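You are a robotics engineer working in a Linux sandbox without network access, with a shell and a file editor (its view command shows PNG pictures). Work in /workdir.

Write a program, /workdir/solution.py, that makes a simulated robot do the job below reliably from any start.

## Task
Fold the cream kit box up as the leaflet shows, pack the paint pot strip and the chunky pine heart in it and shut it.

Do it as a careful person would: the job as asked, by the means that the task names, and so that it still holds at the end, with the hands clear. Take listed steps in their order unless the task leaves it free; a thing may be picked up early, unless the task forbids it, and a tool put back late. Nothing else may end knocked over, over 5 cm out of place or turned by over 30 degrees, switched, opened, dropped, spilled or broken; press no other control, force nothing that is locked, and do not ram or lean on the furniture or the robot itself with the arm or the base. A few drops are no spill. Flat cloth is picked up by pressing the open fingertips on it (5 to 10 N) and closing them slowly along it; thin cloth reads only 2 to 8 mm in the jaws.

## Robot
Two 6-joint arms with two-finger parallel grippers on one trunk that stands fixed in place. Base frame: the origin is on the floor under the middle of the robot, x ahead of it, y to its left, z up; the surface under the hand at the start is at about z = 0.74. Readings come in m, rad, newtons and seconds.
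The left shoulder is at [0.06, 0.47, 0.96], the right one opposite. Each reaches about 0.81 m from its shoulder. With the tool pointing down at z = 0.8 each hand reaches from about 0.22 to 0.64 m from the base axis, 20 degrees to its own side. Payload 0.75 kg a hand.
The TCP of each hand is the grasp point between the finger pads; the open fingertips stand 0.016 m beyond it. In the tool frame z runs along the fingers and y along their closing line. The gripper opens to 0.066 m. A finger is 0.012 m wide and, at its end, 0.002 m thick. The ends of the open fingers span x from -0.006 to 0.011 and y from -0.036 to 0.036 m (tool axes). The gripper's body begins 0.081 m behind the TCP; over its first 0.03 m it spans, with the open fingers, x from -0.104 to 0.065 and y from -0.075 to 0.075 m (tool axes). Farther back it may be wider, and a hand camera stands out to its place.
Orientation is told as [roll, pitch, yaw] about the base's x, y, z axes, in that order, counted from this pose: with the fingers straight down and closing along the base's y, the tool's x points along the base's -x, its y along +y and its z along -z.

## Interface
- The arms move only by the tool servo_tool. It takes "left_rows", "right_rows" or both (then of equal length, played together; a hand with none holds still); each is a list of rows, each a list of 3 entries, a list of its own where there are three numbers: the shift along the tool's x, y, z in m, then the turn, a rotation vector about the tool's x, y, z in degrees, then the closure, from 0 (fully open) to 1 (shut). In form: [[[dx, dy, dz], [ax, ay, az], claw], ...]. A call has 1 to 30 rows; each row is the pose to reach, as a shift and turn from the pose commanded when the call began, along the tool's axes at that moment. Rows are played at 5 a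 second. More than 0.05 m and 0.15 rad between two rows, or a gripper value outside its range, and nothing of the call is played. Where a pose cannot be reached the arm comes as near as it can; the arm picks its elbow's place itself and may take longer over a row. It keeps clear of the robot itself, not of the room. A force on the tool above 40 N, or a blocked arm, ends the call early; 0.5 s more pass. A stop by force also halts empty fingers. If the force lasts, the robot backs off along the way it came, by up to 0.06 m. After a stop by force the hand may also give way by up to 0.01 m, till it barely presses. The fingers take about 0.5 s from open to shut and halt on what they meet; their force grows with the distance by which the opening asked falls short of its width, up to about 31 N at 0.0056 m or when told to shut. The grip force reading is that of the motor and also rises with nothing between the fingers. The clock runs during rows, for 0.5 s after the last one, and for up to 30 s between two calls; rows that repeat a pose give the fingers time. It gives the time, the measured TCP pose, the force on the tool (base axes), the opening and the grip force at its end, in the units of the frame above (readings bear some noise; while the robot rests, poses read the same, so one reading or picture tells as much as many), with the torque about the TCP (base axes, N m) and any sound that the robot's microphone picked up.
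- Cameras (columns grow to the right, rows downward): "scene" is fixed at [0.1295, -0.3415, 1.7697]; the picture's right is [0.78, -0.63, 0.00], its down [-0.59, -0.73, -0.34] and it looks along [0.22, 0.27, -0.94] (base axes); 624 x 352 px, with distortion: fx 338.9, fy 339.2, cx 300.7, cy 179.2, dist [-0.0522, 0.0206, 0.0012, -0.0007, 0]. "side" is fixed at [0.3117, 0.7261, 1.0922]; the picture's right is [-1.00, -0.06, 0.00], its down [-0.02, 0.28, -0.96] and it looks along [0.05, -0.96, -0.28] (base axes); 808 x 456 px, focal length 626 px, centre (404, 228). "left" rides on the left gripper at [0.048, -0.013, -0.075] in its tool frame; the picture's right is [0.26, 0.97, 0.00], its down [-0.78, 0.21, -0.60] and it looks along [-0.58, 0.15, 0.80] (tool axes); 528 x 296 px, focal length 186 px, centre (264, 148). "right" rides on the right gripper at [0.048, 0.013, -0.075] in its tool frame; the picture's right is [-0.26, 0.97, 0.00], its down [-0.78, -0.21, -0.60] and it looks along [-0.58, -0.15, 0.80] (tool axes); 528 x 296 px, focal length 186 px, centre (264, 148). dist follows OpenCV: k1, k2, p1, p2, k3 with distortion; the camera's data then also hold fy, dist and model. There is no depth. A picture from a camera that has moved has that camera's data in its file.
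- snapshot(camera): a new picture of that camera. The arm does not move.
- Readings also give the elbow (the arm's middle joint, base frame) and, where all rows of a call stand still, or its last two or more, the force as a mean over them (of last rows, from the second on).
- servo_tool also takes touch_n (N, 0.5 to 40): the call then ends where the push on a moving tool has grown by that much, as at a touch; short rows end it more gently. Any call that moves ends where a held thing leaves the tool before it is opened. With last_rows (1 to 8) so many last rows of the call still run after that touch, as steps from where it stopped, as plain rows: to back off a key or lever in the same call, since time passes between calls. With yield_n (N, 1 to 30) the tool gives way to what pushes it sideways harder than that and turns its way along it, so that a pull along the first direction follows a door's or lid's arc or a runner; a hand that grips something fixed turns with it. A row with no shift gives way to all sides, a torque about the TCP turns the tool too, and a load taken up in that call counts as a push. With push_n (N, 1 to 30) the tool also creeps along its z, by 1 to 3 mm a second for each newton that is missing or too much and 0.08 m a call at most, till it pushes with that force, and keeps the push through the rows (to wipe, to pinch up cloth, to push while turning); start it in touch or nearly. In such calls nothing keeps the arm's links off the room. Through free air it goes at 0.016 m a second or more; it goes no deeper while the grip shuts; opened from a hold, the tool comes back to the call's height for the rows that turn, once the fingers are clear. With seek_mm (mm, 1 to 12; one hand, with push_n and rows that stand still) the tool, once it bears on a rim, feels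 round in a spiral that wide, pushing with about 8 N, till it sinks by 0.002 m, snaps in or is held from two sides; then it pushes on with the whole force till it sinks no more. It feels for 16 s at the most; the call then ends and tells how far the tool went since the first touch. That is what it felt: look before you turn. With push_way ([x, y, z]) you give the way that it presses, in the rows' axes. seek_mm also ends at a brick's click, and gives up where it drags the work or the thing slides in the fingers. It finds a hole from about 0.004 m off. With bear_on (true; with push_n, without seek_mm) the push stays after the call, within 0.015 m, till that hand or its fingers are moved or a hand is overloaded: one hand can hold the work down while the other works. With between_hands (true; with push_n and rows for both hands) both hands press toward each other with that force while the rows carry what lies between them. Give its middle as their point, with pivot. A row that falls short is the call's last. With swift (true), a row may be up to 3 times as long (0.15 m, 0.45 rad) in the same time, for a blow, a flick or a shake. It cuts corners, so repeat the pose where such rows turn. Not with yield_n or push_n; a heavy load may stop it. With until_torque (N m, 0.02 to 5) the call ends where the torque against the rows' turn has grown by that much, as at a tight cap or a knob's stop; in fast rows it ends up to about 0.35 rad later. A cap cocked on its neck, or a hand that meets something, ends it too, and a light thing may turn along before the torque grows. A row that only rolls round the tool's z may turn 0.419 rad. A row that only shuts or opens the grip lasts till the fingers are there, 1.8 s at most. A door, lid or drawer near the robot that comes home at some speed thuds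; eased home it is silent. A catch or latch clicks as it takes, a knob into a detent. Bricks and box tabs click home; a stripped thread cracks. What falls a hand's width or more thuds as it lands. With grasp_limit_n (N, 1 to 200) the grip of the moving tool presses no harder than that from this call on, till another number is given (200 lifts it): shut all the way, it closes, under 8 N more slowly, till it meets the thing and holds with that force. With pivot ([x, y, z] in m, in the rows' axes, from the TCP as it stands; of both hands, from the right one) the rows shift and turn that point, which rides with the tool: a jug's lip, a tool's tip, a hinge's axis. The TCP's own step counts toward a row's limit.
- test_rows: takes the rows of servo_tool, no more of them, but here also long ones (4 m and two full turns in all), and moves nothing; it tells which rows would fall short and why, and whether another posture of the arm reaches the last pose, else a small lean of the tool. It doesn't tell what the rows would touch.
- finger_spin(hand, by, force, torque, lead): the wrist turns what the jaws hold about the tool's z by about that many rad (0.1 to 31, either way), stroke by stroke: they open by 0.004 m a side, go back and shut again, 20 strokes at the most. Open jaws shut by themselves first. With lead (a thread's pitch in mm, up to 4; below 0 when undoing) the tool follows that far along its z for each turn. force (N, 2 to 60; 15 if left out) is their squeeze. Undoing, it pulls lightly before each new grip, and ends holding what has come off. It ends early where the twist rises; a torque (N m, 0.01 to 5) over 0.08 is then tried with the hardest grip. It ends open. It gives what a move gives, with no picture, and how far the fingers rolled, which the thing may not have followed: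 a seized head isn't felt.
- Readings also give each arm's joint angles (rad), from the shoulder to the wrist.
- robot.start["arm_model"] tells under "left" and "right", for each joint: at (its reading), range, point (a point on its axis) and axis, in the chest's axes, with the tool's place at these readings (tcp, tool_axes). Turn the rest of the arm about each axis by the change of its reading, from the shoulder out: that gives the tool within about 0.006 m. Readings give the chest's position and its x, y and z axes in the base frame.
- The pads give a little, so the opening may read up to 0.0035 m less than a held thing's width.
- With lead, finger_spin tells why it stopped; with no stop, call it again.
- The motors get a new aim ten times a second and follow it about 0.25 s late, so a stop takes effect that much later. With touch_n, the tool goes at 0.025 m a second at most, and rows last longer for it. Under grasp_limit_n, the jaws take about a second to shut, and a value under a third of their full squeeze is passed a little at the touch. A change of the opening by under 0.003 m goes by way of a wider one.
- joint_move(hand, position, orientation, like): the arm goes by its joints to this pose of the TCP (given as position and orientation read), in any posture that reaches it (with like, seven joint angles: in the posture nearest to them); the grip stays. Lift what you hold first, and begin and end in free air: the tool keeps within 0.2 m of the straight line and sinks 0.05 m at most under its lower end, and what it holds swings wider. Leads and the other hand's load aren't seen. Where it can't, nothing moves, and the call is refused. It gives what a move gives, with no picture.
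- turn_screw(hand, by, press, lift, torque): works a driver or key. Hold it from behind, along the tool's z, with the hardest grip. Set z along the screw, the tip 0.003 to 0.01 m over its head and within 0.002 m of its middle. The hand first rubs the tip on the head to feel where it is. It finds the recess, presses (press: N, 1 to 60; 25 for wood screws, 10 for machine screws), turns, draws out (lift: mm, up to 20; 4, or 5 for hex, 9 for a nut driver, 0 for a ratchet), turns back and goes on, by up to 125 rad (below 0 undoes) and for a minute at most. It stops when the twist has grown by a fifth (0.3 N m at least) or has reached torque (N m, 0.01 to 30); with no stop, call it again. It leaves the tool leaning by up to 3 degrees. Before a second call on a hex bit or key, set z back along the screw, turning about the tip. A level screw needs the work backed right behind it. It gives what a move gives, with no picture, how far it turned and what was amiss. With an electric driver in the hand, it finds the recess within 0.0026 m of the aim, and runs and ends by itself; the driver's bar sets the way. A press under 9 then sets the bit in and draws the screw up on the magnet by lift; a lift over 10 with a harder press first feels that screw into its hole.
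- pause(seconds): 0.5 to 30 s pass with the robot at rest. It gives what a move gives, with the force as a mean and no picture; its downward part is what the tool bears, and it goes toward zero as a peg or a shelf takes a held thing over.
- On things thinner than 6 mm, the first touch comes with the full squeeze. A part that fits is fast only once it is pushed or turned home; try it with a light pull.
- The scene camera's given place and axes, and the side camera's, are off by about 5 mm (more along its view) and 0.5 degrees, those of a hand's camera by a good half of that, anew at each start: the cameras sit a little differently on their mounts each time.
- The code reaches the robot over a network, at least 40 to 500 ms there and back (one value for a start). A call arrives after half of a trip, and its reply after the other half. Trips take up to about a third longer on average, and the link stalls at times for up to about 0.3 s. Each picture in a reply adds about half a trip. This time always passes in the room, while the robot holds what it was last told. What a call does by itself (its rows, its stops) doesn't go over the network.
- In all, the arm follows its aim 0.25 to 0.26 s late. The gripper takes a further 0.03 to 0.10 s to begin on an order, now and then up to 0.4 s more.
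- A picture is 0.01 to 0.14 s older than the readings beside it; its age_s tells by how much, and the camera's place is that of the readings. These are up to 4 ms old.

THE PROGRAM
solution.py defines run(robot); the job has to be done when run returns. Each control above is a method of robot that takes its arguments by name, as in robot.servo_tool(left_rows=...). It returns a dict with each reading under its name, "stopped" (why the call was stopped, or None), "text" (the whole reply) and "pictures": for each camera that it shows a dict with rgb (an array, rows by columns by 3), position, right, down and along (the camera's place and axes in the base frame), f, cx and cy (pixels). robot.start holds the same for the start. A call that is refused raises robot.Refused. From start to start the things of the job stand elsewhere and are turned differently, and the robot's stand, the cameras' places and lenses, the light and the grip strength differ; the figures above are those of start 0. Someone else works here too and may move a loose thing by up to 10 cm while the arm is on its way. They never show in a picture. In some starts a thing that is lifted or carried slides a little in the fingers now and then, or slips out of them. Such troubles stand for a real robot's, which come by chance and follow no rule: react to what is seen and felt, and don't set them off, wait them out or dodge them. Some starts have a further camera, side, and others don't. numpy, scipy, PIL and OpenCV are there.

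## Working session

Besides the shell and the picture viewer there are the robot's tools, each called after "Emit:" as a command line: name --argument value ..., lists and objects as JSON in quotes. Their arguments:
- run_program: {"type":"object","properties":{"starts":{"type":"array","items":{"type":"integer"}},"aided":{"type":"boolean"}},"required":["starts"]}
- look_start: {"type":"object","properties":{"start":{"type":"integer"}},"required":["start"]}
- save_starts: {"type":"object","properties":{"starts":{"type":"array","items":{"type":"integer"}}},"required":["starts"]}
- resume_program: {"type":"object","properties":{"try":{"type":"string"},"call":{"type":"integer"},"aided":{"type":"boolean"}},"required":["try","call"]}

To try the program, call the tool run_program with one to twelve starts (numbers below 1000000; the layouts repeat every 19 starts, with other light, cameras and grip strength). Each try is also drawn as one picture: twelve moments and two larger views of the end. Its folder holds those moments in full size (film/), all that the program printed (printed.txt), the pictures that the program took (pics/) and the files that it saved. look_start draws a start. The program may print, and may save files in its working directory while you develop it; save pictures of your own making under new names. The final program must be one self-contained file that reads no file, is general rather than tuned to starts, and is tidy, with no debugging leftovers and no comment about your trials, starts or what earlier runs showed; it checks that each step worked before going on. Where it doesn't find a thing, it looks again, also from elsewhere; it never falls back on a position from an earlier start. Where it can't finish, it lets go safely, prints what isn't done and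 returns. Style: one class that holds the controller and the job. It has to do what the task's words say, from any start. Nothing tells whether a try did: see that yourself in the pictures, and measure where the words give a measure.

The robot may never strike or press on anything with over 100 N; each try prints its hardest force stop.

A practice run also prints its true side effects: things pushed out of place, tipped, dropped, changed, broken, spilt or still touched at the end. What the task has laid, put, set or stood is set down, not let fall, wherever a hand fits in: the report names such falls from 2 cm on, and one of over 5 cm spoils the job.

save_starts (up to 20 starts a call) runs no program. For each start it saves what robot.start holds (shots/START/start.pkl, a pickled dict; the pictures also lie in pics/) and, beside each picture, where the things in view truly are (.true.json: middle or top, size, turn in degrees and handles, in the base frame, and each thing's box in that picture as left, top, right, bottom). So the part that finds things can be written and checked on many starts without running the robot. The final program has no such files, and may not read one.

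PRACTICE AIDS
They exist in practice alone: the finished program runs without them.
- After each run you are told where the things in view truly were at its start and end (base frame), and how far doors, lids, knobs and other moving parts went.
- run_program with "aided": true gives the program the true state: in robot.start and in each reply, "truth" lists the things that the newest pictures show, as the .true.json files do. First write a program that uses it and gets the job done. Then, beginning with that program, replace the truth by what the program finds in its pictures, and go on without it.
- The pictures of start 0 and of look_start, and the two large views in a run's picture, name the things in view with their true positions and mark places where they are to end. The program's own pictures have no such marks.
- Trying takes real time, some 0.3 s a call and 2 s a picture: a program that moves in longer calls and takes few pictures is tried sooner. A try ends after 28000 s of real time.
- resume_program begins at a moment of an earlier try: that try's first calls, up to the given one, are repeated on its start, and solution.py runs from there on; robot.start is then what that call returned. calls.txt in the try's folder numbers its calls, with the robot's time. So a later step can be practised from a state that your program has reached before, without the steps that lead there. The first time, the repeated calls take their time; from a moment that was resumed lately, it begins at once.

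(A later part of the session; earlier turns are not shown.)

```bash
cd /workdir && ls; ls src; grep -n "def fold_sides" solution.py; awk '/def lay_out/,/def pack\(/' solution.py | head -420
```

```text
__pycache__
br.py
build.sh
core.py
dev.py
dv.py
ed.py
ends.py
fault.py
fl.sh
full.py
hb.pkl
hb.py
hh.py
hs.py
job.py
last.sh
lg.sh
mont.py
mv.sh
old
part.py
peek.py
pics
probe.py
rb.py
res.py
resume.txt
rm.sh
runs
see.py
shots
show.sh
sm.sh
sol.py
solution.py
src
start0
t1.py
t10.py
t10b.py
t11.py
t12.py
t13.py
t14.py
t2.py
t3.py
t4.py
t5.py
t6.py
t7.py
t8.py
t9.py
th.py
tk.py
trk.py
v
a_head.py
b_motion.py
c_see.py
d_things.py
e_fold.py
1263:    def fold_sides(self):
    def lay_out(self):
        """Slides the blank toward the left hand and off the back of the table, and then square to its place."""
        self.find_blank()
        self.relocate(0.008)
        R, t = frames(self.box)["floor"]
        if self.box["y"] < -0.09 or self.box["x"] > 0.43:
            self.shift((t[0] + min(0.17 - (RIM @ R.T + t)[:, 0].min(), 0.02), -0.06, self.box["yaw"]), 0.025)
        self.shift(FAR_SIDE_PLACE)
        self.study(0, left=SIGHTS, right=SIGHTS)

    # ---- Bending a panel up off the table ----

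    def crease(self, name, along, R):
        """Gives the ways of a hand that closes across a crease of the flat drawing, so many mm along it.

        A way is told by one fingertip (-1 the inner, 1 the outer, 0 their middle): how far out from the crease and above
        the card it is, the gap, the tilt toward the box, and how hard that fingertip presses down and pulls inward."""
        panel, (B, t) = PANELS[name], frames(self.box)["floor"]
        out = B @ panel.way
        origin = t + B @ (panel.at + along / 1000 * abs(panel.axis)) + Z * (CARD / 2 + 0.005 * abs(R[2, 0]))

        def way(finger, u, z, gap=66, tilt=0, force=0, pull=0):
            lever, push = (cosd(tilt) * out + sind(tilt) * Z) * finger * gap / 2000, -force * Z - pull * out
            return origin + (u * out + z * Z) / 1000 - lever, about(np.cross(out, Z), tilt) @ R, 1 - gap / 66, np.r_[push, np.cross(lever, push)]
        return way

    def felt(self, hand, name):
        """Where the inner fingertip is, in mm out from a panel's crease and above the card, and the gap."""
        panel, (B, t), (p, R) = PANELS[name], frames(self.box)["floor"], self.tip(hand)
        out = B @ panel.way
        at = 1000 * (p - t - B @ panel.at) - R[:, 1] * np.sign(R[:, 1] @ out) * self.opening(hand) / 2
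        return at @ out, at[2] - 1, self.opening(hand)

    def straddle(self, hand, name, along, inside, gap, tilt, top, force):
        """Sets one fingertip on the card, so many mm inside a crease, with the other one beyond the panel's edge."""
        def course(spin):
            way = self.crease(name, along, self.upright(hand, spin))
            return [way(-1, 3 - inside, 70, gap, tilt)] + [way(-1, -inside, 0, 60, t) for t in np.linspace(tilt, top, 4)]

        spin = min((90, -90) if PANELS[name].way[0] else (0, 180), key=lambda spin: self.posture(hand, course(spin))[1])
        self.go(hand, *course(spin))
        self.check(hand, moved=0.002, **{name: 1.5})
        way = self.crease(name, along, self.upright(hand, spin))
        rows = self.route(hand, [way(-1, 3 - inside, z, gap, tilt) for z in (25, 10)], 0.02)
        rows += [self.route(hand, [way(-1, -inside, z, gap, tilt, f)])[-1] for z, f in ((5, 0), (1, 0), (0, force / 3), (0, force / 1.5))]
        self.play({hand: rows})
        return way

    def let_go(self, hand, name, way, tilt, expected):
        """Lifts the hand off a bent panel and looks how that has come to rest."""
        u, z, gap = self.felt(hand, name)
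        self.arm[hand].claw = 1 - gap / 66
        self.move(hand, way(-1, u, z + 3, gap, tilt), way(-1, u, z + 12, min(gap + 10, 66), tilt - 5), pace=0.2)
        self.move(hand, way(-1, u + 6, 70, 66, 0), way(0, 40, 100), grasp_limit_n=200)
        views = [self.look(hand)]
        self.move(hand, way(0, -60, 130))
        self.box[name] = expected
        ears = {ear: 10 for ear in PANELS if PANELS[ear].parent == name and "side" in name and expected > 60}
        self.track(views + [self.look(hand)], {"x": 0.008, "y": 0.004, "yaw": 1.5, name: 12, **ears})

    def pinch(self, hand, name, along, flat):
        """Pinches a low panel between a fingertip pressed on the card and one at its edge, and tilts it up about the first."""
        length, angle, top, force = LENGTH[name], 0 if flat else max(self.box[name], 3), 38, 17
        inside = 5 if flat else 61 - length * cosd(angle)
        tilt = -2 if flat else -1 if angle < 8 else 0
        way = self.straddle(hand, name, along, inside, min(66, length + inside + 6), tilt, top, force)
        u, z, _ = self.felt(hand, name)
        p, R, _, load = way(-1, u, z, length * cosd(angle) - u, tilt, force, 3)
        if flat:
            for tight in (2.5, 5.7):
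                self.move(hand, (p, R, 1 - (length - u - tight) / 66, load), pace=0.07)
                if self.now[hand + "_grip_force"] > 4:
                    break
        else:
            self.play({hand: [(self.solve(hand, p, R, self.arm[hand].aim)[0], 1, load)] * 4}, grasp_limit_n=5)
        u, z, gap = self.felt(hand, name)
        ways = []
        for t in np.arange(tilt + 1, top, 1.5 if flat else 2.5):
            wider = np.sqrt(length ** 2 - (length * sind(angle) - u * sind(t)) ** 2) - u * cosd(t) - length * cosd(angle) + u
            p, R, _, load = way(-1, u, z + 2 * sind(t), gap + (0 if flat else wider), t, force, 3)
            ways.append((p, R, None, load))
        self.move(hand, *ways, (p, R, None, load / 2))
        self.let_go(hand, name, way, top, 10 if flat else 20 + 0.7 * angle)

    def sweep(self, hand, name, along, angle, force):
        """Holds the card with one fingertip and closes the other one, tilted, over a raised panel till its crease has set."""
        length, top = LENGTH[name], 24
        way = self.straddle(hand, name, along, min(62 - length * cosd(self.box[name]), 0.95 * length), 66, 2, top, force)
        u, z, _ = self.felt(hand, name)
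        z += 2 * sind(top)
        angle = min(angle, 87 + top + np.degrees(np.arcsin(min(-u * cosd(top) / length, 1))))
        gap = (z * cosd(angle) - u * sind(angle)) / sind(angle - top) - 1
        self.move(hand, *[way(-1, u, z, min(0.65 * length - u * cosd(t), 62), t, force, 3) for t in np.linspace(2, top, 3)],
                  way(-1, u, z, gap, top, force, 3), pace=0.08)
        self.wait(1 if name == "inner" else 5)
        self.move(hand, way(-1, u, z - 0.4, min(12 - u, 62), top / 2, force / 2), pace=0.12)
        self.let_go(hand, name, way, top / 2, 0.6 * (angle - 24))

    def lift(self, hand, name, along, least, place=None):
        """Pinches a panel up, again and again, till it stands at this angle by itself."""
        flat = False
        for _ in range(10):
            if self.box[name] >= least:
                return
            if place:
                self.shift(place, 0.02)
            flat = self.box[name] < 8 and not flat
            self.pinch(hand, name, along, flat)
        raise RuntimeError(f"the {name} doesn't come up")

    def bend(self, hand, name, along, rest, angle, force, place=None):
        """Bends a panel up off the table, and over to this angle till it comes to rest as steep as asked."""
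        for sweeps in range(6):
            self.lift(hand, name, along, 40, place)
            if self.box[name] > rest + 2 - 2 * sweeps:
                return
            if place:
                self.shift(place, 0.02)
            self.sweep(hand, name, along, angle, force)
        raise RuntimeError(f"the {name} doesn't stay up")

    # ---- The tray ----

    def fold_sides(self):
        x, y, yaw = NEAR_SIDE_PLACE
        room = min(self.stand_room("right", self.posture("right", [(np.array([x - 0.108, y - 0.05, TABLE]), R)])[0])
                   for R in (about(Z, yaw - 180) @ facing("right", spin) for spin in (90, -90)))
        self.aside("left")
        near = x + np.clip(0.01 - room, -0.012, 0.02), y, yaw
        for name, place, force in (("left side", FAR_SIDE_PLACE, 19), ("right side", near, 13)):
            if self.box[name] < 79:
                self.shift(place)
                self.bend("right", name, 55, 86, 159, force, place)

    def hold_flat(self, hand):
        """Holds the box by the wall that still lies flat on the hand's own side."""
        self.hold_down(hand, self.spot(0, -118 * SIDE[hand]), self.upright(hand, 90, 15), 0.6, 14)

    def fold_ear(self, hand, name, rest):
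        """Takes an ear by its top edge and turns it about its crease."""
        panel, side = PANELS[name], PANELS[PANELS[name].parent]

        def way(angle, flip, up=0, gap=0):
            B, t = frames({**self.box, panel.parent: 90, name: angle})[name]
            top, across = B @ side.way, flip * B[:, 2]
            R = np.array([np.cross(top, across), across, -top]).T
            return t + B @ (side.at + side.way * (41 + up) / 1000 + panel.way * 0.113) + 0.003 * R[:, 0], R, 1 - gap / 66

        def course(flip):
            first = max(self.box[name], -8)
            return [way(first, flip, 45, 50)] + [way(angle, flip) for angle in np.linspace(first, overbend(rest), 12)]

        flip = min((1, -1), key=lambda flip: self.posture(hand, course(flip))[1] + max(-R[0, 0] for _, R, _ in course(flip)))
        self.go(hand, *course(flip))
        self.check(hand, **{name: 8, panel.parent: 3})
        self.move(hand, (*course(flip)[1][:2], None), step=0.02)
        self.move(hand, course(flip)[1], pace=0.15)
        if self.opening(hand) > 0.5:
            self.move(hand, *course(flip)[2:], swing=0.13)
            self.wait(2)
            self.move(hand, *[way(angle, flip) for angle in np.linspace(overbend(rest), rest, 6)[1:]], swing=0.13)
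            self.box[name] = rest - 4
        self.move(hand, way(self.box[name], flip, 0, 30), way(self.box[name], flip, 60, 66), pace=0.15)
        self.check(hand, **{name: 15, panel.parent: 3})

    def fold_ears(self):
        self.shift(WORK_PLACE, 0.009)
        for hand, end, rest in (("right", "back", 92), ("left", "front", 89)):
            ears = [name for name in (f"left {end} ear", f"right {end} ear") if self.box[name] < 78]
            if ears:
                self.hold_flat(OTHER[hand])
                for name in ears:
                    for _ in range(3):
                        self.fold_ear(hand, name, rest)
                        if self.box[name] > 78:
                            break
                    else:
                        raise RuntimeError(f"the {name} doesn't stay in")
                self.let_up(OTHER[hand])

    def raise_front(self):
        """Lifts the front wall by the inner wall, which stands up from its end."""
        way = self.crease("front", 0, self.upright("left"))
        self.go("left", way(0, 60, 35, 40))
        self.move("left", way(0, 58.3, 35, 0), pace=0.15)
        if self.opening("left") < 0.5:
            raise RuntimeError("the fingers missed the inner wall")
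        self.move("left", *[way(0, 58.3 * cosd(a) - 36 * sind(a / 4), 58.3 * sind(a) + 36 * cosd(a / 4) - 1, 0, a / 4)
                            for a in np.linspace(0, 66, 9)[1:]])
        self.move("left", way(0, 30, 88, 50, 10), way(0, 35, 110, 66), pace=0.15)
        self.box.update(front=27, inner=65)
        self.check("left", moved=0.002, front=10, inner=10)

    def roll_front(self):
        """One pad scoops the front wall upright; then the other finger rolls the inner wall over the ears and down against it."""
        way = self.crease("front", -40, self.upright("left", 0, 0, -15))
        first = max(self.box["front"] - 15, 12)
        u, z = 47 * cosd(first), 47 * sind(first)
        self.move("left", way(-1, 50, 110, 66, -45), way(1, u + 45, z + 45, 66, -45), way(1, u, z, 66, -45), step=0.02)
        self.move("left", *[way(1, 48 * cosd(a), 48 * sind(a), 66, -45) for a in np.linspace(first + 8, 94, 8)])
        for low, u, z in ((45, 32, 76), (35, 37, 61), (27, 39, 49), (22, 35, 38), (20, 30, 30)):
            self.move("left", way(1, -2, low, np.hypot(u, z - low), -np.degrees(np.arctan2(z - low, u))), pace=0.1, step=0.008)
            for _ in range(3):
                if self.lag("left")[2] > 0.013:
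                    self.wait(1.5)
            if self.lag("left")[2] > 0.018:
                raise RuntimeError("the inner wall rests on the ears")
        self.move("left", way(1, 1, 18, 0, 0, 4), pace=0.1, step=0.008)
        if self.opening("left") > 11:
            raise RuntimeError("the double wall doesn't close")
        self.move("left", (*self.tip("left"), 0.8, SLACK))
        self.move("left", (None, None, 1), grasp_limit_n=8)
        self.box.update(front=90, ridge=55, inner=123)

    def lock_front(self):
        """The left fingers keep the double wall together while the right ones press its top, till the tabs click home."""
        R = self.upright("right", 55, 20, 15)
        self.let_up("right", 0.07)
        self.settle("right")
        self.move("right", (self.spot(62, -35, 95), R, 0.3))
        self.check("right", moved=0.004, ridge=10, inner=10)
        for y in (-78.5, -76, -81):
            self.move("right", (self.spot(62, y, 72), R, 1))
            self.move("right", (self.spot(62, y, 60),), step=0.005)
            for force in (10, 22):
                self.move("right", (self.spot(62, y, 53), R, 1, np.r_[-force * Z, 0, 0, 0]))
            for _ in range(2):
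                if not self.clicked:
                    self.wait(1.5)
                if not self.clicked:
                    self.release("left", 4)
                    self.move("left", (None, None, 1), grasp_limit_n=6)
            if self.clicked:
                self.release("left", 6)
                self.wait(3)
            self.move("right", (self.spot(62, y, 62), R, 1, SLACK))
            if self.clicked:
                break
        self.move("right", (self.spot(62, -30, 95),))
        self.release("left", 24)
        self.move("left", (self.aimed("left")[0] + 0.07 * Z,), grasp_limit_n=200)

    def fold_front(self):
        if self.clicked:
            self.hold_down("left", self.spot(0, -78, 54), self.upright("left", 90), 0.2, 18)
            self.wait(3)
            self.let_up("left")
        else:
            self.shift(WORK_PLACE, 0.025)
            if self.box["front"] < 15:
                self.box.update(front=0, ridge=0, inner=self.box["front"] + self.box["ridge"] + self.box["inner"])
                self.hold_flat("right")
                self.bend("left", "inner", 0, 74, 145, 13)
                self.let_up("right")
            self.hold_down("right", self.spot(0, 50), self.upright("right", 0, 15), 0.6, 15)
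            self.go("left", self.crease("front", 0, self.upright("left"))(0, 50, 110, 66))
            self.check("left", inner=4, front=3)
            if self.box["front"] < 15:
                self.raise_front()
            self.roll_front()
            self.lock_front()
        if not self.clicked:
            self.box.update(front=52, ridge=35, inner=75)
            raise RuntimeError("the inner wall's tabs didn't click")
        self.box.update({name: 89 for name in PANELS if "side" in name or "front" in name}, ridge=90, inner=90)
        self.survey()

    # ---- The lid ----

    def hold_tray(self):
        """Holds the tray down by its floor, at the work place."""
        if self.box["back"] + self.box["lid"] < 12:
            self.shift(WORK_PLACE, 0.015)
        self.hold_down("left", self.spot(0, -8), self.upright("left", 90, 30), 0.1, 7)
        if self.off(*WORK_PLACE[:2], self.box["yaw"]) > 0.008:
            self.drag(["left"], *WORK_PLACE[:2], self.box["yaw"])
        self.press("left", 17)
        self.relocate(0.008)

    def by_edge(self, name, x, y, angles, gap=0, up=0, flip=1, slant=0):
        """The way in which the fingers come along the lid from its far end and take a panel at a point of the drawing."""
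        B, t = frames({**self.box, **angles})[name]
        R = about(B[:, 2], -slant) @ np.array([flip * B[:, 0], flip * B[:, 2], -B[:, 1]]).T
        return t + B @ np.array([x, y, 0]) / 1000 - R[:, 2] * up / 1000, R, 1 - gap / 66

    def by_flap(self, angles, gap=0, up=0):
        return self.by_edge("flap", 0, 316, dict(zip(("back", "lid", "flap"), angles)), gap, up)

    def lid_angles(self):
        return self.box["back"], self.box["lid"], self.box["flap"]

    def take_flap(self):
        """Takes the flap by its end: from the table by getting a finger under it, or else along it."""
        if self.box["back"] + self.box["lid"] < 12:
            self.box.update(back=0, lid=0)
            self.lift("right", "flap", 0, 13)
            self.box.update(lid=3, flap=32)
            (p, R, claw), out = self.by_flap(self.lid_angles(), 52), 0.018 * frames(self.box)["floor"][0][:, 1]
            self.go("right", (p + out + 0.02 * Z, R, claw))
            self.move("right", (p + out,), (p,), step=0.008)
        else:
            self.go("right", self.by_flap(self.lid_angles(), 50, 40))
            self.check("right", moved=0.001, back=3, lid=4, flap=5)
            self.move("right", self.by_flap(self.lid_angles(), 50), step=0.02)
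        self.move("right", self.by_flap(self.lid_angles()), pace=0.15)
        if self.opening("right") < 0.5:
            raise RuntimeError("the fingers missed the flap")

    def lead_lid(self, *stops):
        """Leads the back wall, the lid and the flap by the flap through these sets of their angles, and lets go at the last."""
        for stop in stops:
            first = np.array(self.lid_angles())
            self.move("right", *map(self.by_flap, np.linspace(first, stop, int(abs(stop - first).max() / 10) + 2)[1:]))
            if self.opening("right") < 0.5:
                raise RuntimeError("the flap slipped out of the fingers")
            self.box.update(zip(("back", "lid", "flap"), stop))
            if stop[2] > 90:
                self.wait(2)
        self.move("right", self.by_flap(stops[-1], 50), self.by_flap(stops[-1], 66, 50), pace=0.15)

    def raise_lid(self):
        self.take_flap()
        self.lead_lid((0, 60, 10), (0, 105, -15), (45, 60, -15), (85, 36, -26), (35, 45, 0))
        self.box.update(back=30, lid=45)
        self.check("right", moved=0.001, back=3, lid=4, flap=8)

    def fold_wing(self, name, rest):
        """Takes a wing of the standing lid by its end and turns it about its crease."""
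        sign = PANELS[name].way[0]

        def way(angle, flip, up=0, gap=0):
            was = np.array(self.lid_angles()[:2])
            back, lid = was + ([34, 42] - was) * min((angle - self.box[name]) / 75, 1)
            return self.by_edge(name, 107 * sign, 254, {name: angle, "back": back, "lid": lid}, gap, up, flip, 20 * sign)

        def course(flip):
            return [way(self.box[name], flip, 45, 50)] + [way(angle, flip) for angle in np.linspace(self.box[name], overbend(rest), 12)]

        flip = min((1, -1), key=lambda flip: self.posture("right", course(flip))[1])
        self.go("right", *course(flip))
        self.check("right", moved=0.001, back=2, lid=3, **{name: 4})
        self.move("right", way(self.box[name], flip, 0, 50), step=0.02)
        self.move("right", way(self.box[name], flip), pace=0.15)
        if self.opening("right") > 0.5:
            self.move("right", *course(flip)[2:], swing=0.13)
            self.box.update(back=34, lid=42)
            self.wait(4)
            self.move("right", *[way(angle, flip) for angle in np.linspace(overbend(rest), rest + 3, 6)[1:]], swing=0.13)
            self.box[name] = rest
        self.move("right", way(self.box[name], flip, 0, 30), way(self.box[name], flip, 60, 40), pace=0.15)
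        self.box.update(back=29, lid=42)
        self.check("right", moved=0.001, back=2, lid=3, **{name: 10})

    def fold_flap(self):
        self.take_flap()
        self.lead_lid((10, 25, 50), (0, 15, 126), (18, 45, 48))
        self.box.update(back=12, lid=37, flap=58)
        self.check("right", moved=0.001, back=3, lid=4, flap=8)

    def fold_lid(self):
        self.hold_tray()
        for name in ("left wing", "right wing"):
            for _ in range(3):
                if self.box[name] > 85:
                    break
                if self.box["back"] < 15 or self.box["lid"] < 25:
                    self.raise_lid()
                self.fold_wing(name, 90.5)
            if self.box[name] <= 82:
                raise RuntimeError(f"the {name} doesn't stay in")
        self.fold_flap()
        if self.box["flap"] < 42:
            raise RuntimeError("the flap doesn't stay in")
        self.let_up("left", 0.09)

    def astride(self, y, z, gap=0, lean=50):
        """The right hand's way behind the lid, told by where its upper fingertip is over the floor."""
        return self.spot(0, y + gap / 2 * cosd(lean), z - gap / 2 * sind(lean)), self.upright("right", 0, lean), 1 - gap / 66

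    def poke(self, y, z, lean=35):
        return self.spot(0, y, z), self.upright("left", 0, lean), 1

    def nudge(self, hand, *ways, within=0.012):
        self.move(hand, *ways, step=0.012, pace=0.12)
        if np.linalg.norm(self.tip(hand)[0] - ways[-1][0]) > within:
            raise RuntimeError("the lid jams")

    def flap_edge(self, **angles):
        """Where the flap's free edge is, in mm along the box's floor and above it."""
        placed = frames({**self.box, **angles})
        (R, t), (B, floor) = placed["flap"], placed["floor"]
        return 1000 * (B.T @ (t + R @ [0, 0.33, 0] - floor))[1:]

    def lower_lid(self):
        """The right hand brings the back wall up and the lid down till the wings are in, while the left one backs the tray."""
        begun = self.box["back"] > 70 and self.box["lid"] > 55
        over = self.astride(50, 110, 66, 41) if begun else self.astride(300, 70)
        self.play({"left": self.travel("left", [self.poke(-125 if begun else -100, 35, 45)]), "right": self.travel("right", [over])})
        if not begun:
            backward = np.r_[frames(self.box)["floor"][0][:, 1], 0, 0, 0]
            self.move("left", self.poke(-82, 35, 45))
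            self.nudge("right", *[self.astride(*stop) for stop in ((230, 85), (180, 105), (135, 95), (135, 70), (140, 52), (125, 52))])
            self.box.update(back=40, lid=45)
            self.move("left", (None, None, None, 2 * backward))
            for *stop, force in ((110, 65, 10, 1), (95, 73, 30, 2), (76, 77, 50, 5), (60, 78, 58, 4), (48, 76, 66, 1)):
                self.nudge("right", (*self.astride(*stop), -force * backward), within=0.025)
            self.box.update(back=86, lid=69)
        self.nudge("right", (*self.astride(36, 74, 66, 41), SLACK))
        self.nudge("left", (*self.poke(-125, 35, 45), SLACK), (*self.poke(-150, 75)[:2], 0))

    def tuck_flap(self):
        """The left fingers carry the flap's edge over the front wall, and the right hand presses the lid down on it."""
        self.check("left", moved=0.003, lid=4, flap=5)
        y, z = self.flap_edge()
        lid = min(self.box["lid"], 157 - self.box["back"])
        arc = [self.flap_edge(lid=lid, flap=flap) for flap in np.linspace(self.box["flap"] + 12, 100, 4)]
        self.nudge("left", self.poke(y - 20, z - 3), self.poke(y + 6, z - 9), *[self.poke(y + 2, z - 7) for y, z in arc])
        self.nudge("left", self.poke(-54, 54))
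        self.nudge("right", self.astride(34, 68, 64, 36))
        self.nudge("right", self.astride(32.4, 62.4, 62.1, 30.7))
```

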